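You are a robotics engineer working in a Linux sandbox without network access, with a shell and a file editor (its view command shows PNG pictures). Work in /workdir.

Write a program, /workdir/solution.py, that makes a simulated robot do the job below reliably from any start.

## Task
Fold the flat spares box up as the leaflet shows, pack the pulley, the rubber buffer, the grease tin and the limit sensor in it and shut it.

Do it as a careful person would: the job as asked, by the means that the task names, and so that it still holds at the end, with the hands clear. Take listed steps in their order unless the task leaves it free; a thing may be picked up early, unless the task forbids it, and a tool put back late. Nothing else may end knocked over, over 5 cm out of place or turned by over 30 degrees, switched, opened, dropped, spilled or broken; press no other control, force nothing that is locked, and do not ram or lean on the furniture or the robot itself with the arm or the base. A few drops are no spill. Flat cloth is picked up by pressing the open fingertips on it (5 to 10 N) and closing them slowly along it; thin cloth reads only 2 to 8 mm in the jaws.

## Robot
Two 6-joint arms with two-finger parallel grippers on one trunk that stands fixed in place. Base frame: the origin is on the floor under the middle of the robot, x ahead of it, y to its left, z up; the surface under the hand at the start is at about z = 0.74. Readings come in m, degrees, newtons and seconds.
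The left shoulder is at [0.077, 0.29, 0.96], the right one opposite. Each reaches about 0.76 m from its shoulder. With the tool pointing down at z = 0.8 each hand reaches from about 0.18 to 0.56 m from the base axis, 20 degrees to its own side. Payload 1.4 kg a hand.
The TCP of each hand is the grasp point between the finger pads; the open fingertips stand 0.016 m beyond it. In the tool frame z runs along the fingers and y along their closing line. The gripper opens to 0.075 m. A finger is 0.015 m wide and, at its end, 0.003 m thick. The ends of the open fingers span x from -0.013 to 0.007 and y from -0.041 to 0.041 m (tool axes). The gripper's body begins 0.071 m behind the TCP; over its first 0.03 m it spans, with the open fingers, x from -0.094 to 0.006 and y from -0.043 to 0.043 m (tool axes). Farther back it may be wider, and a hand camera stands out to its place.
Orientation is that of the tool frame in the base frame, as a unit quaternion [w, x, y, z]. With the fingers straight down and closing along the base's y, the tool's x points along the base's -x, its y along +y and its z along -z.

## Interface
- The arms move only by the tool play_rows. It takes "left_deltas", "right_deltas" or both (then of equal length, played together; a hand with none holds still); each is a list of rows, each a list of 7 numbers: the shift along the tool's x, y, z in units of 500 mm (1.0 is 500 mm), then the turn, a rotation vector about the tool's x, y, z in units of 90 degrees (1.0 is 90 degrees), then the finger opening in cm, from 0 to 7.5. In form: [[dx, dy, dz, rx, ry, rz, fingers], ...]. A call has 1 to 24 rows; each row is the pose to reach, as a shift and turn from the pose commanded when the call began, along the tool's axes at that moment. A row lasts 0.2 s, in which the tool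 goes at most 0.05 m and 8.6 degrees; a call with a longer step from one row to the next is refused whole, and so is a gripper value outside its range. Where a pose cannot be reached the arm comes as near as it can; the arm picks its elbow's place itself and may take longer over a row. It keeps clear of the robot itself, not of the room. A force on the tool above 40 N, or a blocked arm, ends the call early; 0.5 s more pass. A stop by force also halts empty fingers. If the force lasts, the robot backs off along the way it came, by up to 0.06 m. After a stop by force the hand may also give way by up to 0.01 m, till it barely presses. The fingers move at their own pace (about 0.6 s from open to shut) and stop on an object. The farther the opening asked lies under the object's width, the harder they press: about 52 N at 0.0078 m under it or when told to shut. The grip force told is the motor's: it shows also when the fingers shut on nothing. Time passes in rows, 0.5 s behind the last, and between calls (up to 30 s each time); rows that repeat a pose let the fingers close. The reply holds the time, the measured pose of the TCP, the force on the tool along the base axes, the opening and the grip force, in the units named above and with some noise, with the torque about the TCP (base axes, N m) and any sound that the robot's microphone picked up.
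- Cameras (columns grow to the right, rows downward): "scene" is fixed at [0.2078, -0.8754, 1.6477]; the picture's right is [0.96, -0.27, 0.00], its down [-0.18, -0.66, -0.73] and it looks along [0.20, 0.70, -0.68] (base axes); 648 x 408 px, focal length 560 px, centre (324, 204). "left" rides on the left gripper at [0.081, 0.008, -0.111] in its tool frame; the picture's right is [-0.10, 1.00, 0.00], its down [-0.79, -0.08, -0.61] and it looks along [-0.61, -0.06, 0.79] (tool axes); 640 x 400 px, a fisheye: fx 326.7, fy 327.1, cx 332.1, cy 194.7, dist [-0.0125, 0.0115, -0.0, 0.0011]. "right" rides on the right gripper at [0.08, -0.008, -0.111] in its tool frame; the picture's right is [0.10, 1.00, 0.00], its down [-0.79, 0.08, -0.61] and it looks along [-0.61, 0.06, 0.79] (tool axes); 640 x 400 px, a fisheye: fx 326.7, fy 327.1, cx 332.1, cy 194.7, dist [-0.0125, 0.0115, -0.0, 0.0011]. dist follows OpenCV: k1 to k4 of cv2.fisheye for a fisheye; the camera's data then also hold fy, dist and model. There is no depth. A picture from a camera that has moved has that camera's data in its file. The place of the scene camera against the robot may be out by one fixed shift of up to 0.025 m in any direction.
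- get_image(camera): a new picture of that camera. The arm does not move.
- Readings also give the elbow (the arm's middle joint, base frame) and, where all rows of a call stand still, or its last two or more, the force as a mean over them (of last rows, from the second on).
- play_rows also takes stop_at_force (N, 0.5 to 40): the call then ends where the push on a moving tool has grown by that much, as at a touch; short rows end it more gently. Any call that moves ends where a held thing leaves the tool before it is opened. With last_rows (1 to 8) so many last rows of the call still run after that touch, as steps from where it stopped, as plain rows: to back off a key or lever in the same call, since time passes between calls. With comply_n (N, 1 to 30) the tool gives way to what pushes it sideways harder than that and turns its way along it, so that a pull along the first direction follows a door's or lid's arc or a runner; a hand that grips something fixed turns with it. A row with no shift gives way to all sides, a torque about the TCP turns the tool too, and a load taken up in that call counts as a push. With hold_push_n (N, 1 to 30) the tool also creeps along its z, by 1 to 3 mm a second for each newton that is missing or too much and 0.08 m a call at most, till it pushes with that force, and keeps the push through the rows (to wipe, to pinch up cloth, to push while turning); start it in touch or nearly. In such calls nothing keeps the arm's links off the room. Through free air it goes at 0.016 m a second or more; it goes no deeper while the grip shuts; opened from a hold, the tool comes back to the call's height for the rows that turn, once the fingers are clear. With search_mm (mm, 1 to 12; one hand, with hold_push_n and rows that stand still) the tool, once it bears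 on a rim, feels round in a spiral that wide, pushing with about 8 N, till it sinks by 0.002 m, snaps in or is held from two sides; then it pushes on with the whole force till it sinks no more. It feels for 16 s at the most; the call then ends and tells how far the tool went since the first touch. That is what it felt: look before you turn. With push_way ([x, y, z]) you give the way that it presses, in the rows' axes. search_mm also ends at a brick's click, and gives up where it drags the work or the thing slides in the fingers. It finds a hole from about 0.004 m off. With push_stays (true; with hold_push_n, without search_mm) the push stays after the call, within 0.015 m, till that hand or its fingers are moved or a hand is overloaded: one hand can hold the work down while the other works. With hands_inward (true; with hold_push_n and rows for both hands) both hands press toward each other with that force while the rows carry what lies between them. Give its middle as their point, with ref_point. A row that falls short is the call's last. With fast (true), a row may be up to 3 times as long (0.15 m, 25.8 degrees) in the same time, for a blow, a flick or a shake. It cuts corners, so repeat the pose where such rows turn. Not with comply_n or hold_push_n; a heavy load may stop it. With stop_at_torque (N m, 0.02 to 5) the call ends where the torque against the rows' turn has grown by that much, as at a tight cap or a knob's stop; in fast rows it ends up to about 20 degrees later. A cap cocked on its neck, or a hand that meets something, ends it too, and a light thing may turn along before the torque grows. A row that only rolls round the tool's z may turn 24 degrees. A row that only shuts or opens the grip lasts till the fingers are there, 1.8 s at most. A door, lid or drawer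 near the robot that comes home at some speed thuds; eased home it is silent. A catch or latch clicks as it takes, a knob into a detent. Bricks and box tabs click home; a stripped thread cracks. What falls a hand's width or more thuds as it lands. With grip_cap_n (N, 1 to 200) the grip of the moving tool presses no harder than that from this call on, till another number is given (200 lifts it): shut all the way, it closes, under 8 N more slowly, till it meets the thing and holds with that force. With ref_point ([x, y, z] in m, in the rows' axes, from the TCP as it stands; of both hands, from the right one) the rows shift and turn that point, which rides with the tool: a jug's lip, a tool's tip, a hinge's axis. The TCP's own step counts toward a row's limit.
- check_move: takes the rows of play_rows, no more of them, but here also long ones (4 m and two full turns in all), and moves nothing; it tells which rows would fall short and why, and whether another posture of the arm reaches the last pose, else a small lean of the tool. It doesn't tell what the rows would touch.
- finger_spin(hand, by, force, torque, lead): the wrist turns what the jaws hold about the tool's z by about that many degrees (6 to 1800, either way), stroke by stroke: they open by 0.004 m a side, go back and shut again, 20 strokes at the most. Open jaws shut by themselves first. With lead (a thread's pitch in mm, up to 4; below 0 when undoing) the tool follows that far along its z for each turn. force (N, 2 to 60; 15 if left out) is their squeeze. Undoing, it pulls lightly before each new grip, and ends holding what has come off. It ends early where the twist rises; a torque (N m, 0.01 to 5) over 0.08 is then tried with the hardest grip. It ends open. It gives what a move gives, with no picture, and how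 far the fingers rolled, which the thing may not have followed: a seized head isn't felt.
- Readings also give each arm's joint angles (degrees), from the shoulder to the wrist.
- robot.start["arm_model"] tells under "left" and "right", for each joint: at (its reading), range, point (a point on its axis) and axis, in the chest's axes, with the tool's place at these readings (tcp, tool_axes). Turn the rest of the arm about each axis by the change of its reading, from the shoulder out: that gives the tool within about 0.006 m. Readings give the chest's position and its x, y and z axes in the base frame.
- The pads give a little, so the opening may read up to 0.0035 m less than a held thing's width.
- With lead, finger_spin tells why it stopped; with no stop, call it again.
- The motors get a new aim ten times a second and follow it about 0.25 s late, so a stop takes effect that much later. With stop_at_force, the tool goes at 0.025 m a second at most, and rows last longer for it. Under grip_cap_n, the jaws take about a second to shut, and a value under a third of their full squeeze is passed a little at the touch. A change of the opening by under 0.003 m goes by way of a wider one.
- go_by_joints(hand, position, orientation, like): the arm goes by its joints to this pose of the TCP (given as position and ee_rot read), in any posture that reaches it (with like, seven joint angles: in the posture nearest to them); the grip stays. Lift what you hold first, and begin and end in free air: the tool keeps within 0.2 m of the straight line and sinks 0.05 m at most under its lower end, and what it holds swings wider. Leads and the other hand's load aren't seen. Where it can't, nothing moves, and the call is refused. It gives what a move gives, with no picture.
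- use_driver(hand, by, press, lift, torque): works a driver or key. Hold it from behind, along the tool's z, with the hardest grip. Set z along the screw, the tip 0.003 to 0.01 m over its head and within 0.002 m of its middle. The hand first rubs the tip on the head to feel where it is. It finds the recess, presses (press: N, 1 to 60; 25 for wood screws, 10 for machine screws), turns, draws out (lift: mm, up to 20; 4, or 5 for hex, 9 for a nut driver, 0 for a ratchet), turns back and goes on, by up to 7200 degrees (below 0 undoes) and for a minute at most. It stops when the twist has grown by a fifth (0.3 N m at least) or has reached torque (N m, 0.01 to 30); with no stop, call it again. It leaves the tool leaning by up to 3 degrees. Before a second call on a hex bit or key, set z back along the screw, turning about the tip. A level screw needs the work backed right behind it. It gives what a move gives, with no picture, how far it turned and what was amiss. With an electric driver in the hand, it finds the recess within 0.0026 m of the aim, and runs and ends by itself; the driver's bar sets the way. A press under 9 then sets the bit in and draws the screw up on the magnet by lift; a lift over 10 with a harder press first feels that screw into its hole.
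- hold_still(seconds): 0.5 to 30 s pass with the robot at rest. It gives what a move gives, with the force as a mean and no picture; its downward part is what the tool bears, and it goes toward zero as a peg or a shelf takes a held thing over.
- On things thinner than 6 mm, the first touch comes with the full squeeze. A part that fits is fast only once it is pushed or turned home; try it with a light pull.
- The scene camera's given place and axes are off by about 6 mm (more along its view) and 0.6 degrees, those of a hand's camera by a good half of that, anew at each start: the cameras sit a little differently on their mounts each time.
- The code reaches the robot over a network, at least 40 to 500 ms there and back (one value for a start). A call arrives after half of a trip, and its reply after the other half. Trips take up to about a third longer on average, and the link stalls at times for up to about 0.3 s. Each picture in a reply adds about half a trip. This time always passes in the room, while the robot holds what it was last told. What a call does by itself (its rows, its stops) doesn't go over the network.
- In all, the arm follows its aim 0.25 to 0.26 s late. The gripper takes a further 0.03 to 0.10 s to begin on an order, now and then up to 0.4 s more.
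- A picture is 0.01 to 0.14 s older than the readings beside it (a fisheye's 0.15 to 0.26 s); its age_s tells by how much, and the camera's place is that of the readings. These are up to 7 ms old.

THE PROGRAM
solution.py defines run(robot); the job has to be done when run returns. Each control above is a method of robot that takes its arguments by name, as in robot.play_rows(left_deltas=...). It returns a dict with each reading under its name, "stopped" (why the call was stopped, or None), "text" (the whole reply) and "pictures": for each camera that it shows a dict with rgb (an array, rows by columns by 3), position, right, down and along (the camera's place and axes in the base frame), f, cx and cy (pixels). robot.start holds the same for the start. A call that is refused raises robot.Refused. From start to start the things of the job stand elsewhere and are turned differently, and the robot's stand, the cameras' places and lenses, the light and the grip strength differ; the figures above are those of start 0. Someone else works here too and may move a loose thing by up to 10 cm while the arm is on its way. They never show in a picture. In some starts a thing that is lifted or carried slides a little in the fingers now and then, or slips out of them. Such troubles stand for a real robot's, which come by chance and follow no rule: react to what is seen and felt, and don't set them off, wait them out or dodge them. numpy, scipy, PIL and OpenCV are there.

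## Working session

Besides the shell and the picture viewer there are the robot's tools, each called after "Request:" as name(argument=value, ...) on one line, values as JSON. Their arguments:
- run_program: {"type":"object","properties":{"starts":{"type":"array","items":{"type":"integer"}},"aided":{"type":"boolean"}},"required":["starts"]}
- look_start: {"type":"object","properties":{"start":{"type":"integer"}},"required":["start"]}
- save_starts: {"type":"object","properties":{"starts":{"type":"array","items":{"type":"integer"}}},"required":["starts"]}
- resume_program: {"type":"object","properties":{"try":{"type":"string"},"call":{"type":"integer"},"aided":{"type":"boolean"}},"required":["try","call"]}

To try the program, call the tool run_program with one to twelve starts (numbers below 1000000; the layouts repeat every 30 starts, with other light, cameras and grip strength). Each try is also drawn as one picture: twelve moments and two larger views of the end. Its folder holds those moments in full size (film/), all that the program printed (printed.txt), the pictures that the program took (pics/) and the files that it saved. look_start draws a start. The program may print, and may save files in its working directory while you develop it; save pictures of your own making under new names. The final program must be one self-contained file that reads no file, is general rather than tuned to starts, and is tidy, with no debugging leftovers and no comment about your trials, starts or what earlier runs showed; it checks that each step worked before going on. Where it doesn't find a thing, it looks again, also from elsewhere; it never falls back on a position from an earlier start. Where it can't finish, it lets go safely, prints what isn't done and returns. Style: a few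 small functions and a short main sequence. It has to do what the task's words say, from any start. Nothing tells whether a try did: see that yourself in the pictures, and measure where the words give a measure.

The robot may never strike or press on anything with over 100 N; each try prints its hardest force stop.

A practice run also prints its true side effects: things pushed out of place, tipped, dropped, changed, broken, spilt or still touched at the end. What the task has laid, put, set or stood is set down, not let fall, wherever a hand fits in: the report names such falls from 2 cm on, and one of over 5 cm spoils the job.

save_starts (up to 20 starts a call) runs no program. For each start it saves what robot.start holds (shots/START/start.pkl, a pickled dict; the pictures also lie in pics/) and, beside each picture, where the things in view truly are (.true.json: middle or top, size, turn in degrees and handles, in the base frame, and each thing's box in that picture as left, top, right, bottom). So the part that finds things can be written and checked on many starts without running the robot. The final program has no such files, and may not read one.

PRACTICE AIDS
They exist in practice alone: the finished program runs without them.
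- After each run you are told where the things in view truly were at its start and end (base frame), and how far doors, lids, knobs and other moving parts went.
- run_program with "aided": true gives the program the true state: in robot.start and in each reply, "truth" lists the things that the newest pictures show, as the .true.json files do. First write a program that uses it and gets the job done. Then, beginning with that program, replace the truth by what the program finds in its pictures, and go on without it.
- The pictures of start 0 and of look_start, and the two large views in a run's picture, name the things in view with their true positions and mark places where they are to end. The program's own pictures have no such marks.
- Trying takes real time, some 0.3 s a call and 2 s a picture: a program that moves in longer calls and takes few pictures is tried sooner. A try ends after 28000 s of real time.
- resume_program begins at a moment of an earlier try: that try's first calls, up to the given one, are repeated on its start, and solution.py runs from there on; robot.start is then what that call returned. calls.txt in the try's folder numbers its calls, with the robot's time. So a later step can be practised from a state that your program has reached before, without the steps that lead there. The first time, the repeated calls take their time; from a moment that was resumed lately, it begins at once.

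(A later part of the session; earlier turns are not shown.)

```bash
cd /workdir; cat src/e_carry.py src/c_parts.py; cat src/zcoll.py src/zdev.py
```

```text
# ---------------------------------------------------------------- carrying the parts

SLOTS = np.array([(x, y, CARD) for x in (.027, -.025) for y in (-.026, .026)])


def grasp_tip(place, heading, lean):
    """The fingertips round a part that stands at this place."""
    return leaning(place + .009 * UP, heading, lean) @ shift(z=.006 / cos(lean) - .004 * sin(lean))


def choose_grasp(bot, name, onward=()):
    """The arm, heading, lean and finger opening with which a part, and the places `onward`, are reached most upright."""
    _, place, lying = bot.parts[name]
    for lean in range(5, 55, 5):
        for arm in sorted(bot.arms, key=lambda arm: norm(place - arm.points[0])):
            heading, width = arm.bearing(place), PARTS[name].width
            if name == 'limit sensor':
                quarters = round((heading - lying) / 90)
                heading, width = lying + 90 * quarters, .044 if quarters % 2 else .024
            tips = [grasp_tip(place, heading, lean - 5)] + [grasp_tip(other, arm.bearing(other), lean - 5) for other in onward]
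            if all(arm.reaches(shift(z=height) @ tip) for tip in tips for height in (0, .06)):
                return arm, heading, lean, width + .02
    raise Mishap(f'the {name} is out of reach')


def pick_up(bot, name, onward):
    """Looks at a part from close by and grips it. Gives the arm and its lean, or None."""
    arm, heading, lean, opening = choose_grasp(bot, name, onward)
    place = bot.parts[name].place
    bot.park(bot.left if arm is bot.right else bot.right)
    bot.go(arm, raised(Way(grasp_tip(place, heading, lean) @ shift(z=-.03), .075), .025))
    seen = sightings(bot.view(arm), name)
    if not seen:
        find_parts(bot, [name])
        return None
    bot.parts[name] = max(seen, key=lambda s: s.score - 3 * norm(s.place - place))
    if norm(bot.parts[name].place - place) > .015:
        return None
    if name == 'limit sensor':
        heading += (bot.parts[name].heading - heading + 45) % 90 - 45
    grasp = Way(grasp_tip(bot.parts[name].place, heading, lean), opening)
    bot.move({arm: [raised(grasp, .028), grasp]}, speed=.1)
    bot.move({arm: [Way(grasp.tip)]}, settle=3, grip_cap_n=20)
    if arm.width > .012:
        return arm, lean
    bot.hover(arm, [grasp, raised(grasp, .06)], grip_cap_n=200)


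def free_slot(bot):
    return max(SLOTS, key=lambda slot: min([.045] + [norm(slot - taken) for taken in bot.packed.values()]))


def carry(bot, name, spot=None):
    """One go at taking a part to a spot on the table or, without one, into the box."""
    grasp = pick_up(bot, name, [] if spot is None else [spot])
    if not grasp:
        return
    arm, lean = grasp
    source, width, height = arm.way, arm.width, .06 if spot is None else .028

    def place():
        return apply(bot.box.pose, free_slot(bot)) if spot is None else spot

    def goal():
        stance = (bot.box['heading'], max(min(lean, 10), lean - 18)) if spot is None else (arm.bearing(spot), lean)
        return Way(grasp_tip(place() + .001 * UP, *stance))

    try:
        bot.move({arm: [raised(source, height), raised(goal(), height)]})
        if spot is None:
            bot.look(arm)
    except Mishap:
        bot.move({arm: [raised(source, height), source]}, speed=.1)
        raise
    if arm.width > .012:
        bot.move({arm: [raised(goal(), height - .01), goal()]}, speed=.1, settle=2)
    held, free = arm.width > .012, Way(arm.way.tip, width + .01, rows=3)
    bot.hover(arm, [free, Way(raised(goal(), height + .005).tip, free.grip)], grip_cap_n=200)
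    bot.parts[name] = bot.parts[name]._replace(place=place())
    if not held:
        find_parts(bot, [name])


def clear_way(bot, goal):
    """Moves the parts that lie where the box is to be slid and worked on."""
    path = [between(bot.box.pose, goal, share) for share in np.linspace(0, 1, 6)[1:]]
    needed = np.any([covered(bot.box, place, .02) for place in path], 0) | covered(bot.box, goal, .042)

    def aside(name):
        return not needed[distances(bot.parts[name].place) < CELL].any()

    def move_aside(name):
        room = bot.free & ~needed
        for other in PARTS.keys() - {name}:
            room &= distances(bot.parts[other].place) > .05
        carry(bot, name, nearest_room(room, bot.parts[name].place, .008, .03, .02, .02))

    for name in loose_parts(bot):
        insist(f'the {name} could not be moved out of the way', lambda: aside(name), lambda: move_aside(name), 5)



# ---------------------------------------------------------------- the parts and the table

# Length and width of its coloured part, the heights at which that may begin and at which it ends, and its colour
# test on the logarithms of red and blue against green and on the brightness against the table's.
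Part = namedtuple('Part', 'length width feet top test')
PARTS = {
    'grease tin': Part(.041, .04, [.012], .018, lambda red, blue, light: (blue < -.5) & (red < .5)),
    'limit sensor': Part(.045, .023, [0], .017, lambda red, blue, light: (red > .5) & (blue > -.25)),
    'rubber buffer': Part(.035, .033, [0], .014, lambda red, blue, light: (light < .55) & (abs(red) < .25)),
    'pulley': Part(.038, .035, [0, .015], .018, lambda red, blue, light: (light > .55) & (abs(red) < .12) & (blue > -.07)),
}
Sighting = namedtuple('Sighting', 'score place heading')

CELL = .002
GRID = np.stack(np.meshgrid(np.arange(.06, .8, CELL), np.arange(-.56, .56, CELL), [TABLE], indexing='ij'), -1)[:, :, 0]


def distances(place):
    return norm(GRID[..., :2] - place[:2], axis=2)


def blobs(mask):
    """The patches of a mask, without its pinholes and thin lines."""
    mask = cv2.morphologyEx(np.uint8(mask), cv2.MORPH_CLOSE, np.ones((3, 3), np.uint8))
    cv2.fillPoly(mask, cv2.findContours(mask, cv2.RETR_EXTERNAL, cv2.CHAIN_APPROX_SIMPLE)[0], 1)
    mask = cv2.morphologyEx(mask, cv2.MORPH_OPEN, cv2.getStructuringElement(cv2.MORPH_ELLIPSE, (9, 9)))
    count, labels = cv2.connectedComponents(mask)
    return (labels == label for label in range(1, count))


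def footprint(cells, smear):
    """Width, length and heading of the thing that covers these cells when its height smears it along a vector."""
    cells, way = cells - cells.mean(0), smear / (norm(smear) + 1e-9)
    cells = cells - np.outer(cells @ way, way) * min(.9, .9 * norm(smear) / (4 * (cells @ way).std()))
    spans, directions = np.linalg.eigh(np.cov(cells.T))
    return *(4 * np.sqrt(spans)), bearing(directions[:, 1])


def sightings(view, name):
    return [seen for foot in PARTS[name].feet for seen in patches(view, name, foot)]


def patches(view, name, foot):
    """The patches in a view that look like this part, scored by size, surroundings and nearness."""
    part, found, eye = PARTS[name], [], view.camera()[:3, 3]
    uv = view.project(GRID + (foot + part.top) / 2 * UP)
    red, green, blue = cv2.split(pixels(view.rgb, uv) + 4)
    ground = np.float32(abs(pixels(view.card, uv)) > .5)
    light = green * cv2.blur(ground, (61, 61)) / (cv2.blur(green * ground, (61, 61)) + 1e-3)
    for blob in blobs(part.test(np.log(red / green), np.log(blue / green), light) & (green > 4.5)):
        place = GRID[blob].mean(0)
        smear = (place - eye)[:2] / (eye[2] - TABLE) * (part.top - foot)
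        width, length, heading = footprint(GRID[blob][:, :2], smear)
        misfit = max(abs(np.log([width / part.width, length / part.length])))
        if misfit > .25 or norm(place - eye) > .52:
            continue
        around = ground[abs(distances(place) - (part.length + norm(smear)) / 2 - .0095) < .0035].mean()
        hub = cv2.blur(light, (5, 5))[distances(place[:2] + smear / 2) < .009].min() / np.percentile(light[blob], 75)
        if around > .5 and (name != 'pulley' or hub > .61):     # guide rollers have a dark hub
            found.append(Sighting(around - 2 * misfit - norm(place - eye), place, heading))
    return found


def free_table(views, box, parts):
    """The cells of the table that hold nothing but the blank and its parts."""
    seen = np.array([pixels(view.card, view.project(GRID)) for view in views])
    square = np.ones((9, 9), np.uint8)
    green = cv2.morphologyEx(np.uint8((seen < -.5).any(0)), cv2.MORPH_OPEN, square)
    table = cv2.fillConvexPoly(np.zeros_like(green), cv2.convexHull(cv2.findNonZero(green)), 1)
    ours = covered(box, box.pose, .012) | np.any([distances(part.place) < .045 for part in parts.values()], 0)
    return table & cv2.morphologyEx(green | ours, cv2.MORPH_CLOSE, square)


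def covered(box, place, margin):
    """The cells within a margin of the box if it lay at this place."""
    points = apply(place @ inv(box.pose), box.place(POINTS))
    cells = np.int32((points - GRID[0, 0])[:, 1::-1] / CELL + .5)
    outside = cv2.fillConvexPoly(np.ones(GRID.shape[:2], np.uint8), cv2.convexHull(cells), 0)
    return cv2.distanceTransform(outside, cv2.DIST_L2, 5) * CELL <= margin


def nearest_room(free, wish, near, far, right, left):
    """The place nearest to the one wished for that has this much free table on its four sides."""
    near, far, right, left = (int(length / CELL) for length in (near, far, right, left))
    room = cv2.erode(np.uint8(free), np.ones((near + far + 1, right + left + 1), np.uint8), anchor=(right, near),
                     borderValue=0)
    if not room.any():
        raise Mishap('there is no room on the table')
    return GRID[room > 0][distances(wish)[room > 0].argmin()]
def spheres(arm,q,w,true=True):
    T,ax,p=arm.chain(q)
    S=[]
    def add(P,r,n): S.append((*P,r,n))
    for s in (1,-1):
        for x,y,z,r in ((-.003,.002,.010,.005),(-.007,.004,-.012,.011),(-.014,.007,-.04,.017),(-.04,.004,-.058,.016)): add(apply(T,(x,s*min(w/2+y,.04),z)),r,0)
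    for x in (-.079,-.044,-.009):
        for y in (-.031,0,.031): add(apply(T,(x,y,-.086)),.019,1)
    for z in (-.12,-.145,-.17): add(apply(T,(-.043,0,z)),.031,2)
    for x in (.005,.025,.045,.065): add(apply(T,(x,0,-.122)),.009,3)
    add(apply(T,(.086,0,-.118)),.02,3)
    add(p[4],.034,4); add(p[4]+.015*ax[4],.034,4); add((p[3]+p[5])/2,.036,4)
    for s in (-.012,.012): add(p[3]+s*ax[3],.036,5)
    d=p[3]-p[2]; n=np.cross(ax[2],d/norm(d)); n*=np.sign(n[2]); 
    for s in np.linspace(0,.9,8): add(p[3]-s*d+n*.06*s*1.0,.034,5)
    add(p[2],.052,6)
    for s in np.linspace(0,.9,7): add(p[1]+s*(p[2]-p[1]),.037,7)
    S=np.array(S)
    if true: S[:,:3]=apply(arm.foot(),S[:,:3])
    return S
LINKS='finger body motor camera wrist forearm elbow upper'.split()
def gap(A,B):
    D=norm(A[:,None,:3]-B[None,:,:3],axis=2)-A[:,None,3]-B[None,:,3]
    i,j=np.unravel_index(D.argmin(),D.shape); return D[i,j],LINKS[int(A[i,4])]+'/'+LINKS[int(B[j,4])]

# ======== development
import pickle,sys,time,traceback,os
np.set_printoptions(formatter={'float':lambda v:f'{v:.0f}'},linewidth=250)
TN={k:'flat spares box '+k.replace('far','left').replace('near','right').replace('wing','lid wing').replace('flap','lid flap') for k in PANELS if k!='base'}
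SH={k:''.join(w[0] for w in k.split()).upper() if ' ' in k else k for k in PANELS}
SH.update({'front wall':'front','far wing':'Fwing','near wing':'Nwing','back wall':'back','inner wall':'inner','wall top':'top'})
class D: tries=2; calls=0; out=None; truth={}; fresh={}; gauge=np.zeros(3); mingap=(1,''); looks=[]; fix=False; bot=None; verbose=0
def P(*a): print(D.calls,*a,file=D.out,flush=True); print(D.calls,*a,file=D.det,flush=True)
def caller(depth=2):
    f=sys._getframe(depth)
    while f.f_code.co_name in ('move','hover','go','braced','park','dmove','dlook','look','<lambda>','act','call','note'): f=f.f_back
    return f.f_code.co_name
class Proxy:
    def __init__(s,r): s.r=r; s.start=r.start; s.Refused=r.Refused
    def __getattr__(s,n):
        def call(**kw):
            D.calls+=1
            try: rep=getattr(s.r,n)(**kw)
            except s.r.Refused as e: P('  ! refused',n,str(e)[:150]); raise
            if n=='go_by_joints': P('  ! resync',kw['hand'])
            if n=='get_image':
                D.fresh={t['name']:t for t in rep.get('truth',[])}; D.truth.update(D.fresh)
            D.reply=rep
            if n=='get_image' and 'heard' in rep['text']: P('  ! picture',[l for l in rep['text'].split('\n') if 'heard' in l])
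            for l in rep['text'].split('\n'):
                if l.strip() and n!='get_image' and 'joints allow' not in l and not l.startswith(('t:','left_','right_','chest','stops so')): P('  !',caller(),l[:170])
            b=D.bot
            if n=='play_rows': D.last=(caller(),rep)
            if b and n!='get_image':
                g=gap(*[spheres(a,a.q+a.unread(a.weight(a.q)),a.width) for a in b.arms])
                if g[0]<.006: P(f'  ~ gap {g[0]*1000:.0f} {g[1]}')
            return rep
        return call
def true_angles():
    a={k:D.fresh[n]['now'] for k,n in TN.items() if n in D.fresh}
    if 'inner wall' in a and 'wall top' in a: D.split=f"{a['wall top']:.0f}+{a['inner wall']:.0f}"; a['inner wall']+=a['wall top']
    else: a.pop('inner wall',None); D.split=''
    a.pop('wall top',None); return a
def true_pose():
    t=D.fresh.get('flat spares box')
    return None if t is None else np.array([*t['centre'][:2],(t['yaw']+360)%360-180])
_track=Tracker.track
def dtrack(s,view,moved):
    tip=lambda: (inv(s.box.pose)@view.arm.hand(view.q,view.weight)@TIP)[:3,3]
    rec=dict(call=D.calls,tag=caller(),state=s.state.copy(),spread=s.spread.copy(),postures=dict(s.postures),arm=view.arm.name,q=view.q,width=view.width,moved=dict(moved),true=true_angles(),pose=true_pose(),lens={k:v for k,v in view.lens.items() if k!='rgb'})
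    before=tip(); t=time.process_time(); ok=_track(s,view,moved); t=time.process_time()-t; rec['after']=s.state.copy()
    with open('looks.pkl','ab') as f: pickle.dump(rec,f)
    tr=rec['true']; b=s.box
    ang=' '.join(f"{SH[k]}={b[k]:.0f}"+((f"({D.split})" if k=='inner wall' else f"({tr[k]:.0f})") if k in tr else '') for k in STATE[3:] if k in moved or k in tr and abs(tr[k]-b[k])>5)
    tp=rec['pose']; e='' if tp is None else (b.state[:3]-tp-D.gauge)*[1000,1000,1]
    P(rec['tag'],view.arm.name[0],('' if ok else 'LOST ')+f'{s.agreement(view):.2f}',f'd{(tip()-before)*1000}',ang,f'e{e}' if tp is not None and (abs(e).max()>3.5 or D.verbose) else '',f'slow{t:.1f}' if t>1.2 else '')
    if D.fix:
        for k in tr:
            if abs(tr[k]-b[k])>12: b[k]=tr[k]; P('  FIX',k)
    return ok
Tracker.track=dtrack
_recover=Tracker.recover
def drecover(s,views):
    before=s.state.copy(); spread=s.spread.copy(); ok=_recover(s,views); D.fresh=D.truth; tr=true_angles(); b=s.box; tp=true_pose()
    P('recover',ok,[round(float(s.agreement(v)),2) for v in views],' '.join(f"{SH[k]}={b[k]:.0f}({tr[k]:.0f})" for k in tr if abs(tr[k]-b[k])>4),tp is not None and (b.state[:3]-tp-D.gauge)*[1000,1000,1])
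    if D.fix:
        for k in tr:
            if abs(tr[k]-b[k])>9: b[k]=tr[k]
    return ok
Tracker.recover=drecover

_move=Worker.move
def dmove(s,plans,*a,**kw):
    r=_move(s,plans,*a,**kw); c=caller(); Bi=inv(s.box.pose)
    print(D.calls,c,*[f"| {arm.name[0].upper() if arm in plans else arm.name[0]} {(Bi@arm.tip())[:3,3]*1000} lag{Bi[:3,:3]@arm.lag()*1000} w{arm.width*1000:.1f} F{Bi[:3,:3]@np.array(D.reply.get(arm.name+'_mean force',D.reply[arm.name+'_force']))} want{-Bi[:3,:3]@arm.way.force}" for arm in s.arms],file=D.det,flush=True)
    return r
Worker.move=dmove
_pick=pick_up
def pick_up(bot,name,onward):
    r=_pick(bot,name,onward); t=D.truth.get(name)
    P('pick',name,r and f'{r[0].name} lean{r[1]} w{r[0].width*1000:.1f}','err',t and (bot.parts[name].place[:2]-t['centre'][:2]-D.gauge[:2])*1000); return r
def save(bot,tag):
    arms=[{k:v for k,v in a.__dict__.items() if k!='errors'} for a in bot.arms]
    for a in arms: a['way']=tuple(a['way'])
    pickle.dump(dict(state=bot.tracker.state,spread=bot.tracker.spread,postures=bot.tracker.postures,arms=arms,parts={k:tuple(v) for k,v in bot.parts.items()},free=bot.free,station=bot.station,packed=bot.packed,fast=bot.tracker.fast,calls=D.calls,gauge=D.gauge,truth=D.truth),open(tag+'.pkl','wb'))
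    P('== SAVE',tag,bot.box.state[:3]*[1000,1000,1],f'cpu {time.process_time():.0f}')
def restore(robot,path):
    d=pickle.load(open(path,'rb')); bot=Worker.__new__(Worker); bot.robot=robot; t=bot.tracker=Tracker()
    t.state[:]=d['state']; t.spread=d['spread']; t.postures=d['postures']; t.fast=d.get('fast',set(LOCKED) if t.box['inner wall']>170 else set()); t.box.update(LOCKED if t.fast else {}); bot.box=t.box; bot.arms=[]
    for a,sl in zip(d['arms'],Tracker.ARMS.values()):
        arm=Arm.__new__(Arm); arm.__dict__.update(a); arm.way=Way(*a['way']); arm.errors=t.state[sl]; bot.arms.append(arm)
    bot.left,bot.right=bot.arms; bot.parts={k:Sighting(*v) for k,v in d['parts'].items()}; bot.free=d['free']; bot.sounds=''; bot.station=d['station']; bot.packed=d['packed'] if isinstance(d['packed'],dict) else dict(zip(d['packed'],SLOTS))
    D.calls=d['calls']; D.gauge=d['gauge']; D.truth=d['truth']; return bot
def after_survey(bot):
    t=D.truth.get('flat spares box')
    if t: D.gauge=bot.box.state[:3]-[*t['centre'][:2],(t['yaw']+360)%360-180]
    P('gauge',D.gauge*[1000,1000,1],{k.split()[-1]:((v.place[:2]-D.truth[k]['centre'][:2]-D.gauge[:2])*1000,round(float(v.score),2)) for k,v in bot.parts.items() if k in D.truth},'edge',GRID[bot.free>0][:,0].min().round(3))
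    cv2.imwrite('free.png',bot.free[::-1,::-1]*255)
def dev(robot,steps=None,resume=None):
    D.out=open('out.txt','w'); D.det=open('det.txt','w'); robot=Proxy(robot); D.truth={t['name']:t for t in robot.start.get('truth',[])}
    if resume:
        import glob
        f=[f for f in glob.glob(f'/workdir/runs/{resume[0]:03d}_*/{resume[1]}.pkl') if f.split('/')[-2].split('_')[1]==os.getcwd().split('_')[-1]]
        bot=restore(robot,(f or glob.glob(f'/workdir/runs/{resume[0]:03d}_*/{resume[1]}.pkl'))[0])
        steps=steps or STEPS[[s.__name__ for s in STEPS].index(resume[1])+1:]
    else: bot=Worker(robot); pickle.dump({k:v for k,v in robot.start.items() if k!='pictures'},open('start.pkl','wb'))
    D.bot=bot
    try:
        for st in steps or STEPS:
            for attempt in range(D.tries):
                try:
                    if attempt: start_over(bot,0 if attempt%2 else .04)
                    st(bot); break
                except (Mishap,robot.Refused) as e:
                    P('MISHAP',e)
                    if attempt==D.tries-1: raise
            if st is survey: after_survey(bot)
            save(bot,st.__name__)
        P('DONE')
    except (Mishap,robot.Refused) as e: P('UNFINISHED',e)
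    except Exception: P('CRASH',traceback.format_exc()[-500:]); return
    carry_out(bot,let_go)
_view=Worker.view
def dview(s,arm):
    v=_view(s,arm)
    with open('views.pkl','ab') as f: pickle.dump(dict(call=D.calls,tag=caller(),arm=arm.name,q=v.q,width=v.width,state=s.tracker.state.copy(),truth=D.fresh,lens={k:x for k,x in v.lens.items() if k!='rgb'}),f)
    return v
Worker.view=dview
def tr(bot,tag,arm=None,keys=('front wall','wall top','inner wall','far side','near side','far front ear','near front ear')):
    arm=arm or bot.left; rep=D.reply; seen={}
    for cam in ('scene',arm.name):
        bot.robot.get_image(camera=cam); seen.update(D.fresh)
        if all(TN[k] in seen for k in keys): break
    Bi=inv(bot.box.pose); D.reply=rep; D.fresh=seen; tp=true_pose()
    P('TR',tag,(Bi@arm.tip())[:3,3]*1000,f'w{arm.width*1000:.1f} g{rep[arm.name+"_grip_force"]:.0f}','F',Bi[:3,:3]@np.array(rep.get(arm.name+'_mean force',rep[arm.name+'_force'])),' '.join(f"{SH[k]}={seen[TN[k]]['now']:.0f}" for k in keys if TN[k] in seen),'' if tp is None else (tp+D.gauge-bot.box.state[:3])*[1000,1000,1])
def here(): return int(os.getcwd().split('start')[-1].split('/')[0].split('_')[0])
```

```bash
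cd /workdir; cat src/b_see.py; cat off.py; cat t6.py
```

```text
# ---------------------------------------------------------------- seeing

TABLE_COLOUR = np.array([.82, 1, .905])
# The outline of an open finger in the tool's frame: (y, z) along its outer edge and (x, z) along its inner one.
FINGER_OUTER = np.array([(3.4, 14), (4.1, 10), (4.9, 4), (6.5, -2), (7, -8), (9.1, -14), (12.5, -22), (15.8, -30),
                         (19.1, -38)]) / 1000
FINGER_INNER = np.array([(-4.1, 14), (-5.5, 10), (-10.6, 4), (-17.9, -2), (-25.1, -10), (-29.4, -18), (-33.1, -26),
                         (-38, -34)]) / 1000


def pixels(image, uv):
    """The image's values at these places; zero outside it."""
    places = np.float32(uv).reshape(len(uv), -1, 2)
    return cv2.remap(image, places, None, cv2.INTER_LINEAR).reshape(uv.shape[:-1] + image.shape[2:])


def across(tangents):
    return tangents[:, ::-1] * [1, -1] / (norm(tangents, axis=1)[:, None] + 1e-9)


class View:
    """A hand camera's picture, with the posture that it was taken in."""

    def __init__(self, arm, picture):
        self.arm, self.lens, self.q, self.width, self.weight = arm, picture, arm.q, arm.width, arm.weight(arm.q)
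        self.rgb = cv2.GaussianBlur(np.float32(picture['rgb']), (0, 0), .8)
        table = self.rgb[self.rgb[..., 0] < .9 * self.rgb[..., 1] - 3]
        if len(table) > 3000:
            self.rgb *= TABLE_COLOUR / np.median(table / table[:, 1:2], 0)
        red, green, blue = cv2.split(self.rgb)
        self.hue = (red - green) / (red + green + 20)
        is_card = (self.hue > .04) & (self.hue < .2) & (blue > .5 * green)
        self.card = np.float32(is_card) - (self.hue < -.045)        # 1 on card, -1 on the table, else 0

    def camera(self):
        return self.arm.hand(self.q, self.weight) @ CAMERAS[self.arm.name] @ twist(self.arm.errors[SEAT])

    def project(self, points, camera=None):
        x, y, z = np.moveaxis(apply(inv(self.camera() if camera is None else camera), points), -1, 0)
        radius = np.hypot(x, y) + 1e-9
        angle = np.minimum(np.arctan2(radius, z), 1.8)
        scale = angle * np.polyval([*self.lens['dist'][::-1], 1], angle ** 2) / radius
        return np.stack([self.lens['cx'] + self.lens['f'] * scale * x, self.lens['cy'] + self.lens['fy'] * scale * y], -1)

    def silhouette(self, outlines):
        mask = np.zeros(self.card.shape, np.uint8)
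        for face in np.int32(outlines * 8):
            for polygon in np.split(face, np.flatnonzero(np.diff(OWNERS)) + 1):
                cv2.fillPoly(mask, [polygon], 1, shift=3)
        return mask

    def overlap(self, points):
        """The pixels of card, less those of table, that a box with these outline points would cover."""
        return self.card[self.silhouette(self.project(points)) > 0].sum()

    def contour(self, box):
        """The model's outer contour: points of the blank, their panels, their pixels and the normals there."""
        outlines = self.project(box.place(FACES))
        mask = self.silhouette(outlines)
        tangents = self.project(box.place(POINTS + .004 * TANGENTS)) - outlines[0]
        index = np.tile(np.flatnonzero(norm(tangents, axis=1) > 1.5), 2)
        normals = across(tangents[index]) * np.repeat([1, -1], len(index) // 2)[:, None]
        face = (outlines[:, index] * normals).sum(2).argmax(0)
        uv = outlines[face, index]
        if not len(uv):
            return uv, uv, uv, uv
        outer = ~pixels(mask, uv[:, None] + normals[:, None] * np.c_[[2.5, 5, 9]]).any(1)
        outer &= (uv > 4).all(1) & (uv < np.array(mask.shape[::-1]) - 5).all(1)
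        return FACES[face, index][outer], OWNERS[index][outer], uv[outer], normals[outer]


def find_edges(image, sides, uv, normals, reach):
    """How far along each normal the image falls off, with `sides` positive before and negative after; NaN if nowhere."""
    offsets = np.arange(-reach - 3, reach + 3.1, .5)
    lines = uv[:, None] + normals[:, None] * offsets[:, None]
    values, signs = pixels(image, lines), pixels(sides, lines)
    fall = values[:, 4:-8] - values[:, 8:-4]
    score = fall * (signs[:, :-12] > .5) * (signs[:, 12:] < -.5) * np.exp(-.5 * (offsets[6:-6] / reach) ** 2)
    best = score.argmax(1)
    near = np.take_along_axis(fall, np.clip(best[:, None] + np.arange(-3, 4), 0, fall.shape[1] - 1), 1)
    near = np.maximum(near - .5 * near.max(1, keepdims=True), 1e-9)
    return np.where(score.max(1) > .03, offsets[6:-6][best] + near @ np.arange(-1.5, 2, .5) / near.sum(1), np.nan)


class Tracker:
    """A Kalman filter over the errors of both arms and the state of the box."""
    ARMS = {'left': slice(0, 30), 'right': slice(30, 60)}
    BOX = slice(60, None)

    def __init__(self):
        self.state = np.zeros(60 + len(STATE))
        self.spread = np.diag(np.r_[ARM_DOUBT, ARM_DOUBT, np.ones(len(STATE))] ** 2)
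        self.box, self.postures = Box(self.state[self.BOX]), dict.fromkeys(self.ARMS, 0)
        self.fast = set()       # the panels that can no longer move

    def doubt_box(self, place, angles):
        """Drops what is known of the box but its present estimate."""
        angles = [.05 if name in self.fast else angle for name, angle in zip(STATE[3:], angles)]
        self.spread[self.BOX] = self.spread[:, self.BOX] = 0
        self.spread[self.BOX, self.BOX] = np.diag(np.r_[place, place, 400 * place, angles] ** 2)

    def doubt_posture(self, view):
        """The local part of an arm's errors fades as its joints turn."""
        name = view.arm.name
        local, kept = np.arange(60)[self.ARMS[name]][LOCAL], np.exp(-.1 - norm(view.q - self.postures[name]))
        self.postures[name] = view.q
        self.state[local] *= kept
        self.spread[local] *= kept
        self.spread[:, local] *= kept
        self.spread[local, local] += (1 - kept ** 2) * ARM_DOUBT[LOCAL] ** 2

    def update(self, predict, normals, offsets, prior, noise):
        """One robust Gauss-Newton step toward the edges found. Gives the state's covariance after it."""
        found = np.isfinite(offsets)
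        now, doubts = predict(), np.sqrt(np.diag(self.spread))
        slopes = np.zeros((found.sum(), len(self.state)))
        for i, step in enumerate(doubts * .01):
            self.state[i] += step
            slopes[:, i] = ((predict() - now) * normals).sum(1)[found] / step
            self.state[i] -= step
        offsets = misfit = offsets[found]
        misfit, offsets = misfit * .3, offsets + slopes @ (self.state - prior)
        for _ in range(4):
            weighted = slopes.T / (noise ** 2 + (2 * misfit) ** 2)
            spread = np.linalg.solve(np.eye(len(prior)) + self.spread @ weighted @ slopes, self.spread)
            self.state[:] = prior + spread @ weighted @ offsets
            misfit = offsets - slopes @ (self.state - prior)
        return (spread + spread.T) / 2

    def seat_camera(self, view):
        """Finds how the camera sits on the hand from the outline of the open fingers."""
        half, points, tangents, outward = view.width / 2, [], [], []
        for side in (1, -1):
            outer = [(.006, side * (half + y), z) for y, z in FINGER_OUTER]
            inner = [(x, side * half, z) for x, z in FINGER_INNER]
            points += outer + inner
            tangents += [*np.gradient(outer, axis=0), *np.gradient(inner, axis=0)]
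            outward += [(0, side * .001, 0)] * len(outer) + [(-.001, 0, 0)] * len(inner)

        def predict(aside=0):
            return view.project(np.add(points, aside), CAMERAS[view.arm.name] @ twist(view.arm.errors[SEAT]))

        normals = across(predict(np.array(tangents) * .1) - predict())
        normals *= np.sign(((predict(outward) - predict()) * normals).sum(1))[:, None]
        dark, prior = -np.log(view.rgb.max(2) + 8), self.state.copy()
        sides = np.sign(dark - cv2.blur(dark, (11, 11)))
        for reach in (14, 8, 4, 2):
            offsets = find_edges(dark / 4, sides, predict(), normals, reach)
            spread = self.update(predict, normals, offsets, prior, max(1, reach / 3))
        self.spread = spread

    def follow(self, view, reaches=(20, 10, 5, 3)):
        """Fits the model to the edges between card and table. Gives the share of its contour that then agrees."""
        prior, spread = self.state.copy(), self.spread
        for reach in reaches:
            points, owners, uv, normals = view.contour(self.box)
            if len(uv) < 10:
                return 0
            offsets = find_edges(view.hue, view.card, uv, normals, reach)
            spread = self.update(lambda: view.project(self.box.place(points, owners)), normals, offsets, prior,
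                                 max(1.2, reach / 3))
        self.spread = spread
        return self.agreement(view)

    def agreement(self, view):
        _, _, uv, normals = view.contour(self.box)
        if not len(uv):
            return 0
        inside, outside = (pixels(view.card, uv + normals * step) for step in (-2.5, 2.5))
        right, wrong = ((inside > .5) & (outside < -.5)).sum(), ((inside < -.5) | (outside > .5)).sum()
        return right / (right + wrong + 2)

    def scan(self, views, name, values, pull=0.):
        """Sets one figure of the box to the value at which it best covers the card; `pull` favours the present one."""
        present, scores = self.box[name], []
        for value in values:
            self.box[name] = value
            points = self.box.place(FACES)
            scores.append(sum(view.overlap(points) for view in views) - pull * abs(value - present))
        self.box[name] = values[np.argmax(scores)]
        return max(scores)

    def search(self, views, scale=1.):
        """Shifts and turns the box to where it best covers the card."""
        for step in scale * np.array([.04, .015, .015, .005]):
            for name, unit in (('y', 1), ('x', 1), ('heading', 300)):
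                score = self.scan(views, name, self.box[name] + step * unit * np.arange(-3, 4))
        return score

    def calibrate(self, views):
        """Finds the flat blank and fits the arms' errors to all views of it. Tells whether they agree."""
        tries, before = [], (self.state.copy(), self.spread.copy())
        for heading in range(-180, 180, 60):
            self.box.state[:3] = .35 - .06 * sin(heading), .06 * cos(heading), heading
            tries.append((self.search(views[:4]), *self.box.state[:3]))
        self.box.state[:3] = max(tries)[1:]
        self.doubt_box(.03, np.full(len(STATE) - 3, .3))
        for view in sorted(views, key=lambda view: -view.overlap(self.box.place(FACES))):
            self.doubt_posture(view)
            self.follow(view, (40, 20, 10, 5, 3))
        return self.confirmed(views, .8, before)

    def recover(self, views):
        """Finds the box again after it may have been moved or bent. Tells whether the views then agree."""
        tries, before = [], (self.state.copy(), self.spread.copy())
        guesses = [{'heading': self.box['heading'] + turn} for turn in (0, -30, 30)]
        if self.box['flap'] > 20:
            guesses += [{'back wall': back, 'lid': lid, 'flap': 50} for back, lid in ((10, 0), (20, 40), (50, 50), (89, 91))]
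        for guess in guesses:
            self.state[:] = before[0]
            self.box.update(guess)
            tries.append((self.search(views), *self.box.state))
        self.box.state[:] = max(tries)[1:]
        for _ in range(2):
            for name in [name for name in STATE[3:] if name not in self.fast]:
                self.scan(views, name, np.arange(0, 121 if name == 'inner wall' else 96, 5.), 6)
            self.search(views, .2)
        self.doubt_box(.01, [8 if self.box[name] > 3 else 3 for name in STATE[3:]])
        for view in views:
            self.doubt_posture(view)
            self.follow(view, (12, 6, 3))
        return self.confirmed(views, .75, before)

    def confirmed(self, views, share, before):
        """Whether the views agree with the fit; if not, it is undone."""
        if np.median([self.agreement(view) for view in views]) > share:
            return True
        self.state[:], self.spread = before
        return False

    def track(self, view, moved):
        """Follows the box into a new view, searching more widely as long as it doesn't agree."""
        if len(view.contour(self.box)[0]) < 20:
            return True
        self.doubt_posture(view)
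        self.doubt_box(.004, [10 if name in moved else 3 if self.box[name] > 5 else .7 for name in STATE[3:]])
        state, spread = self.state.copy(), self.spread
        for scale in (0, .3, 1):
            if scale:
                self.search([view], scale)
            self.follow(view, (16, 8))
            for name in moved:
                self.scan([view], name, self.box[name] + np.arange(-90, 40, 3)[::-1].clip(-self.box[name]), 12)
            self.state[:60], self.spread = state[:60], spread
            if self.follow(view, (8, 4, 3)) > .75:
                return True
            self.state[:], self.spread = state, spread
        return False
import pickle,glob,os,cv2,numpy as np,importlib,sys
import solution as S
from solution import *
def recs(path):
    out=[]
    if os.path.exists(path):
        with open(path,'rb') as f:
            while True:
                try: out.append(pickle.load(f))
                except EOFError: break
    return out
def setup(d):
    p=d+'/start.pkl'
    if not os.path.exists(p): p=sorted(glob.glob('/workdir/runs/*_'+d.split('_')[-1]+'/start.pkl'))[-1]
    st=pickle.load(open(p,'rb')); t=Tracker(); arms={n:Arm(n,st,t.state[s]) for n,s in Tracker.ARMS.items()}
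    return t,arms
def picfiles(d):
    return [f for f in sorted(glob.glob(d+'/pics/*.png'),key=lambda f:int(os.path.basename(f).split('_')[0])) if '/000_' not in f]
def mkview(arms,r,f):
    a=arms[r['arm']]; a.q=r['q']; a.width=r['width']
    return View(a,dict(r['lens'],rgb=cv2.imread(f)[...,::-1]))
def load(d):
    t,arms=setup(d); V=recs(d+'/views.pkl'); F=picfiles(d)
    for r,f in zip(V,F): r['file']=f; assert r['arm'] in f
    return t,arms,V
def draw(view,box,scale=1):
    im=np.uint8(np.clip(255*(view.rgb[...,::-1]/255)**.75,0,255)).copy()
    for u in view.project(box.place(POINTS)):
        if abs(u).max()<2000: cv2.circle(im,tuple(np.int32(u*4)),2,(255,120,0),-1,cv2.LINE_AA,2)
    for u in view.contour(box)[2]: cv2.circle(im,tuple(np.int32(u*4)),4,(0,0,255),-1,cv2.LINE_AA,2)
    return cv2.resize(im,None,fx=scale,fy=scale,interpolation=cv2.INTER_AREA)
def sheet(ims,cols):
    while len(ims)%cols: ims.append(ims[0]*0)
    cv2.imwrite('/workdir/v/a.png',np.vstack([np.hstack(ims[i:i+cols]) for i in range(0,len(ims),cols)]))
import pickle,sys
exec(''.join(open(f'/workdir/src/{f}.py').read() for f in ('a_base','zcoll')))
st=pickle.load(open('/workdir/runs/071_start17/start.pkl','rb'))
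L,R=[Arm(n,st,np.zeros(30)) for n in ('left','right')]
np.set_printoptions(precision=3,suppress=True)
def S(a,tip,w):
    q,m=a.posture(tip,a.zero); return spheres(a,q,w),m,q
def cam(tip,F):
    q,m=R.posture(tip,R.zero); R.slack=np.zeros(6); T,_=R.command(tip,-F*UP,q); return apply(T,(.086,0,-.118))
B=shift(.353,.04,TABLE)
for psi,l in ((-45,52),(-28,50)):
    print([cam(B@shift(-.052,.07,.052)@rz(psi)@rx(l)@DOWN,F) for F in (0,4,10,25)])
for x,l,h in ((.2,0,0),(.3,15,0),(.32,25,0)): print(x,l,cam(shift(x,-.1,TABLE)@ry(-l)@DOWN,0))
for xl,ll,xr in ((0,-13,-.05),(.02,-13,-.035),(.03,-13,-.025),(.03,-20,-.03)):
    a,ml,_=S(L,B@shift(xl,.072,.021)@ry(-ll)@DOWN,.012)
    print(xl,ll,xr,'!' if ml>.001 else '',L.reaches(shift(.41,.03,TABLE)@shift(xl,.072,.021)@ry(-ll)@DOWN))
    for lr in (42,50):
      for sp in (0,-12):
        out=[]
        for psi in (-40,-30,-20,-10):
            tip=B@shift(xr,.07,.052)@rz(psi)@rx(lr)@rz(sp)@DOWN
            b,mr,q=S(R,tip,0); c=cam(tip,25)
            g=gap(a,b); out.append(f'{psi}:{g[0]*1000:.0f}{g[1][0]}{g[1].split("/")[1][0]}'+('!' if mr>.001 else '')+f'({c[0]:.3f},{c[2]:.3f})')
        print('   ',lr,sp,*out)
```

```bash
cd /workdir; for s in 4 14 24 2; do echo == $s; grep -n "SAVE fold_front" runs/090_start$s/det.txt | head -1; awk '/SAVE fold_front/{f=1} f{print} /SAVE fold_lid_flaps/{exit}' runs/090_start$s/det.txt | cut -c1-190 > /tmp/w$s.txt; wc -l /tmp/w$s.txt; done; sed -n 1,75p /tmp/w4.txt
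```

```text
== 4
167:171 == SAVE fold_front [362 44 -8] cpu 19
141 /tmp/w4.txt
== 14
169:175 == SAVE fold_front [349 38 -10] cpu 28
95 /tmp/w14.txt
== 24
158:160 == SAVE fold_front [357 29 -3] cpu 19
98 /tmp/w24.txt
== 2
164:167 == SAVE fold_front [354 39 -1] cpu 19
73 /tmp/w2.txt
171 == SAVE fold_front [362 44 -8] cpu 19
172 slide_box | l [30 67 116] lag[1 -1 4] w75.0 F[9 -1 0] want[0 0 0] | R [-6 -290 199] lag[2 3 1] w0.0 F[-6 -2 -2] want[0 0 0]
173 slide_box | L [-2 73 81] lag[2 -0 -1] w40.3 F[9 -3 -1] want[0 0 0] | r [-6 -290 199] lag[2 3 1] w0.0 F[-6 -2 -2] want[0 0 0]
174 slide_box l 0.97 d[-3 2 1]  e[-2 -4 -0] 
175 slide_box | L [-0 74 28] lag[0 -1 -3] w40.3 F[-2 -0 2] want[0 0 0] | r [-8 -288 199] lag[2 2 1] w0.0 F[-5 -1 -2] want[0 0 0]
176 slide_box | L [1 74 27] lag[-1 -1 -2] w9.0 F[-4 1 2] want[0 0 0] | r [-8 -288 199] lag[2 2 1] w0.0 F[-3 -1 -1] want[0 0 0]
177 slide_box | L [-21 139 27] lag[-1 0 -2] w9.0 F[5 -2 1] want[0 0 0] | r [-8 -288 199] lag[1 2 1] w0.0 F[-2 -1 -1] want[0 0 0]
178 release_wall | L [-1 73 84] lag[1 0 1] w40.0 F[-0 1 -4] want[0 0 0] | r [-44 -352 199] lag[2 2 1] w0.0 F[-3 -0 -0] want[0 0 0]
179 release_wall l 0.98 d[3 2 0]   
180 hold_down | L [-1 -111 61] lag[1 -1 0] w0.0 F[0 1 3] want[0 0 0] | r [-41 -350 199] lag[2 2 1] w0.0 F[-2 0 -2] want[0 0 0]
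181 hold_down l 0.98 d[1 1 1]  e[-2 -5 0] 
182 hold_down | L [-2 -147 0] lag[2 1 -3] w0.0 F[-1 4 25] want[0 0 18] | r [-40 -349 199] lag[2 2 1] w0.0 F[-2 -1 0] want[0 0 0]
183 lift_edge | l [-2 -147 0] lag[2 1 -3] w0.0 F[-2 4 25] want[0 0 18] | R [81 -263 42] lag[3 2 -3] w59.6 F[1 0 2] want[0 0 0]
184 lift_edge r 0.98 d[-3 3 0] Fwing=1(0)  
185 pry | l [-4 -144 0] lag[2 1 -3] w0.0 F[-1 4 26] want[0 0 18] | R [80 -227 23] lag[2 -1 -3] w66.7 F[-8 -2 2] want[0 0 0]
186 pry | L [-3 -144 0] lag[3 1 -3] w0.0 F[-0 3 24] want[-2 -0 18] | R [72 -226 6] lag[-2 -2 -0] w66.9 F[-2 -2 3] want[3 0 0]
187 pry | L [-3 -144 0] lag[3 1 -3] w0.0 F[-1 5 24] want[-2 -0 18] | R [71 -229 2] lag[-2 -2 1] w66.2 F[-2 -1 25] want[3 0 17]
188 pry | l [-3 -144 0] lag[3 1 -3] w0.0 F[-2 4 24] want[-2 -0 18] | R [78 -228 1] lag[-9 -2 1] w48.8 F[-0 -1 21] want[2 0 17]
189 pry | l [-3 -144 0] lag[3 1 -3] w0.0 F[-2 4 25] want[-2 -0 18] | R [79 -227 2] lag[-9 -3 1] w43.3 F[4 -0 18] want[2 0 13]
190 pry | L [-4 -144 0] lag[2 1 -3] w0.0 F[-3 5 24] want[0 0 18] | R [81 -228 3] lag[1 -2 -0] w43.3 F[3 -0 22] want[0 0 17]
191 pry | L [-4 -144 0] lag[2 1 -3] w0.0 F[-1 6 24] want[0 0 18] | R [77 -228 14] lag[-5 -4 -4] w33.0 F[-1 -2 17] want[0 0 17]
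192 pry | l [-4 -144 0] lag[2 1 -3] w0.0 F[-2 5 25] want[0 0 18] | R [86 -261 39] lag[-2 1 -0] w60.1 F[-7 -2 1] want[0 0 0]
193 pry r 0.99 d[2 1 -0] Fwing=9(10) e[-4 -4 0] 
194 sweep | l [-2 -143 0] lag[2 1 -3] w0.0 F[-1 5 25] want[0 0 18] | R [88 -230 32] lag[0 1 -1] w50.2 F[-8 -2 2] want[0 0 0]
195 sweep | L [1 -142 0] lag[2 -1 -3] w0.0 F[-2 3 23] want[-4 -0 18] | R [81 -228 6] lag[-5 -1 -1] w50.4 F[-3 -4 6] want[6 0 1]
196 sweep | L [1 -142 0] lag[2 -0 -3] w0.0 F[-5 4 24] want[-4 -0 18] | R [58 -227 32] lag[-19 -2 -1] w50.6 F[11 -1 0] want[5 0 -0]
197 sweep | L [1 -142 0] lag[2 -0 -3] w0.0 F[-2 3 24] want[-4 -0 18] | R [23 -226 21] lag[-9 -3 1] w50.6 F[9 0 0] want[6 0 3]
198 sweep | L [2 -141 0] lag[2 -1 -3] w0.0 F[-3 1 21] want[-5 -0 18] | R [22 -226 21] lag[-9 -3 1] w50.6 F[2 -1 1] want[7 0 3]
199 sweep | L [1 -142 0] lag[1 -0 -3] w0.0 F[-4 4 24] want[-3 -0 18] | R [16 -228 8] lag[-3 -2 0] w50.2 F[0 -0 17] want[5 0 9]
200 sweep | L [-2 -143 -0] lag[2 1 -2] w0.0 F[-2 2 26] want[0 0 18] | R [55 -229 69] lag[-1 0 1] w50.2 F[-2 0 -3] want[0 0 0]
201 sweep r 0.98 d[-2 0 -0] Fwing=91(92) e[-1 -4 0] 
202 lift_edge | l [-4 -143 -0] lag[2 1 -2] w0.0 F[-2 3 25] want[0 0 18] | R [-85 -263 37] lag[1 3 3] w60.3 F[0 1 3] want[0 0 0]
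203 lift_edge r 0.99 d[-0 -2 1] Nwing=1(0)  
204 pry | l [-5 -144 -0] lag[2 1 -2] w0.0 F[-2 3 26] want[0 0 18] | R [-84 -232 18] lag[2 4 2] w67.1 F[0 -0 4] want[0 0 0]
205 pry | L [-5 -144 -0] lag[1 2 -2] w0.0 F[-3 5 27] want[2 -0 18] | R [-84 -234 5] lag[13 6 1] w67.3 F[-5 -4 10] want[-3 0 0]
206 pry | L [-5 -145 0] lag[2 2 -3] w0.0 F[-2 4 25] want[0 0 18] | R [-88 -230 10] lag[2 2 1] w67.1 F[3 2 -2] want[0 0 0]
207 pry | L [-6 -145 -0] lag[1 2 -2] w0.0 F[-0 6 26] want[2 -0 18] | R [-81 -230 6] lag[11 3 1] w67.3 F[-2 1 5] want[-3 0 0]
208 pry | L [-5 -144 0] lag[2 1 -3] w0.0 F[-0 1 23] want[0 0 18] | R [-87 -232 10] lag[4 4 2] w67.1 F[5 2 -3] want[0 0 0]
209 pry | L [-5 -144 -0] lag[1 2 -2] w0.0 F[-2 5 26] want[2 -0 18] | R [-73 -231 8] lag[2 3 0] w67.3 F[2 3 -3] want[-3 0 0]
210 pry | L [-5 -144 -0] lag[1 2 -2] w0.0 F[-1 4 25] want[2 -0 18] | R [-76 -233 4] lag[3 2 0] w67.1 F[-1 -3 29] want[-3 0 17]
211 pry | l [-5 -145 -0] lag[1 2 -2] w0.0 F[-1 4 25] want[2 -0 18] | R [-84 -232 2] lag[10 2 1] w49.9 F[-2 -4 30] want[-2 0 17]
212 pry | l [-5 -145 -0] lag[1 2 -2] w0.0 F[-1 4 25] want[2 -0 18] | R [-84 -232 4] lag[10 2 0] w48.2 F[-5 -4 29] want[-2 0 13]
213 pry | l [-5 -145 -0] lag[1 2 -2] w0.0 F[-1 4 24] want[2 -0 18] | R [-83 -232 4] lag[10 2 1] w48.2 F[-8 -6 29] want[-2 0 9]
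214 pry | L [-4 -144 -0] lag[1 1 -2] w0.0 F[-4 3 24] want[0 0 18] | R [-85 -233 3] lag[1 2 1] w47.7 F[-6 -1 27] want[0 0 17]
215 pry | L [-4 -144 -0] lag[1 1 -2] w0.0 F[-4 4 26] want[0 0 18] | R [-79 -233 13] lag[4 4 1] w30.8 F[1 2 8] want[0 0 17]
216 pry | l [-4 -145 -0] lag[1 1 -2] w0.0 F[-1 2 24] want[0 0 18] | R [-86 -262 39] lag[2 1 -0] w60.1 F[5 1 -2] want[0 0 0]
217 pry r 0.98 d[-1 1 -0] Nwing=12(13)  
218 sweep | l [-4 -144 0] lag[1 1 -3] w0.0 F[-1 2 24] want[0 0 18] | R [-88 -229 33] lag[0 0 -0] w50.4 F[3 1 -0] want[0 0 0]
219   ! sweep stopped in row 5 (right hand): the force on the tool passed its limit at 40 N (the readings are from after the stop); the commanded pose is now the measured one
219 MISHAP a move was stopped
220 let_go | L [-5 -147 5] lag[-0 1 -0] w0.0 F[2 2 3] want[0 0 0] | R [-92 -231 7] lag[0 -0 -0] w50.4 F[2 1 -0] want[0 0 0]
221 let_go | L [-6 -147 65] lag[1 1 3] w39.8 F[-0 -1 -5] want[0 0 0] | R [-91 -231 71] lag[-0 -0 -0] w58.3 F[0 -0 -4] want[0 0 0]
222 let_go | L [-43 137 199] lag[3 -1 1] w39.8 F[-0 -0 -4] want[0 0 0] | r [-93 -233 71] lag[1 1 0] w58.3 F[1 -0 -4] want[0 0 0]
223   ! resync left
224 let_go | l [-39 138 199] lag[-2 -2 1] w39.8 F[-6 -0 -2] want[0 0 0] | R [-45 -344 201] lag[3 1 -1] w58.3 F[-6 -1 -2] want[0 0 0]
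225   ! resync right
226 look_around | L [-120 56 221] lag[-1 1 -1] w75.0 F[5 -2 1] want[0 0 0] | R [-124 -265 222] lag[2 1 -2] w75.0 F[-2 -1 -2] want[0 0 0]
229 look_around | L [-0 48 220] lag[-1 -2 0] w75.0 F[-7 2 -4] want[0 0 0] | R [-0 -254 220] lag[-2 1 0] w75.0 F[-7 -3 -3] want[0 0 0]
232 look_around | L [103 82 188] lag[6 -6 2] w75.0 F[-1 0 3] want[0 0 0] | R [105 -284 190] lag[3 -0 0] w75.0 F[-2 -0 3] want[0 0 0]
234 recover True [0.99, 0.99, 0.98, 0.98, 0.94, 0.96]  [-2 -2 -0]
235 slide_box | l [105 78 187] lag[4 -5 3] w75.0 F[-2 1 2] want[0 0 0] | R [-42 -345 201] lag[-1 -1 -1] w75.0 F[6 2 1] want[0 0 0]
236 slide_box | L [-0 73 79] lag[0 -0 1] w40.0 F[-1 0 3] want[0 0 0] | r [-42 -345 201] lag[-0 -1 -1] w75.0 F[6 3 1] want[0 0 0]
237 slide_box l 0.98 d[-1 3 0]  e[-0 -5 -1] 
238 slide_box | L [0 74 26] lag[-0 -1 -1] w40.0 F[-1 1 2] want[0 0 0] | r [-44 -342 201] lag[0 -1 -1] w75.0 F[5 2 1] want[0 0 0]
239 slide_box | L [1 74 24] lag[-1 -1 1] w9.0 F[1 -0 1] want[0 0 0] | r [-44 -342 201] lag[0 -1 -1] w75.0 F[4 2 1] want[0 0 0]
240 slide_box | L [-2 78 25] lag[0 1 -0] w9.0 F[6 -3 -3] want[0 0 0] | r [-44 -342 201] lag[0 -1 -1] w75.0 F[4 1 0] want[0 0 0]
241 release_wall | L [2 72 83] lag[-2 1 2] w40.0 F[-0 -1 -4] want[0 0 0] | r [-40 -349 201] lag[0 -1 -1] w75.0 F[3 1 -0] want[0 0 0]
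242 release_wall l 0.99 d[-0 2 -1]   
243 hold_down | L [-2 -111 61] lag[2 -0 0] w0.0 F[1 -0 4] want[0 0 0] | r [-40 -347 201] lag[1 -1 -1] w75.0 F[3 1 0] want[0 0 0]
244 hold_down l 0.97 d[3 2 1]  e[-2 -4 -0] 
245 hold_down | L [-1 -147 -1] lag[1 2 -2] w0.0 F[-4 6 27] want[0 0 18] | r [-36 -346 201] lag[1 -1 -1] w75.0 F[3 1 -0] want[0 0 0]
246 lift_edge | l [-1 -147 -1] lag[1 2 -2] w0.0 F[-4 5 27] want[0 0 18] | R [-87 -259 40] lag[2 -1 -1] w60.1 F[0 0 3] want[0 0 0]
247 lift_edge r 0.99 d[-2 1 -0] Nwing=13(13)  
248 sweep | l [-2 -146 -1] lag[1 2 -2] w0.0 F[-3 5 27] want[0 0 18] | R [-89 -229 35] lag[1 0 -1] w49.9 F[2 2 -1] want[0 0 0]
249   ! sweep stopped in row 5 (right hand): the force on the tool passed its limit at 40 N (the readings are from after the stop); the commanded pose is now the measured one
```

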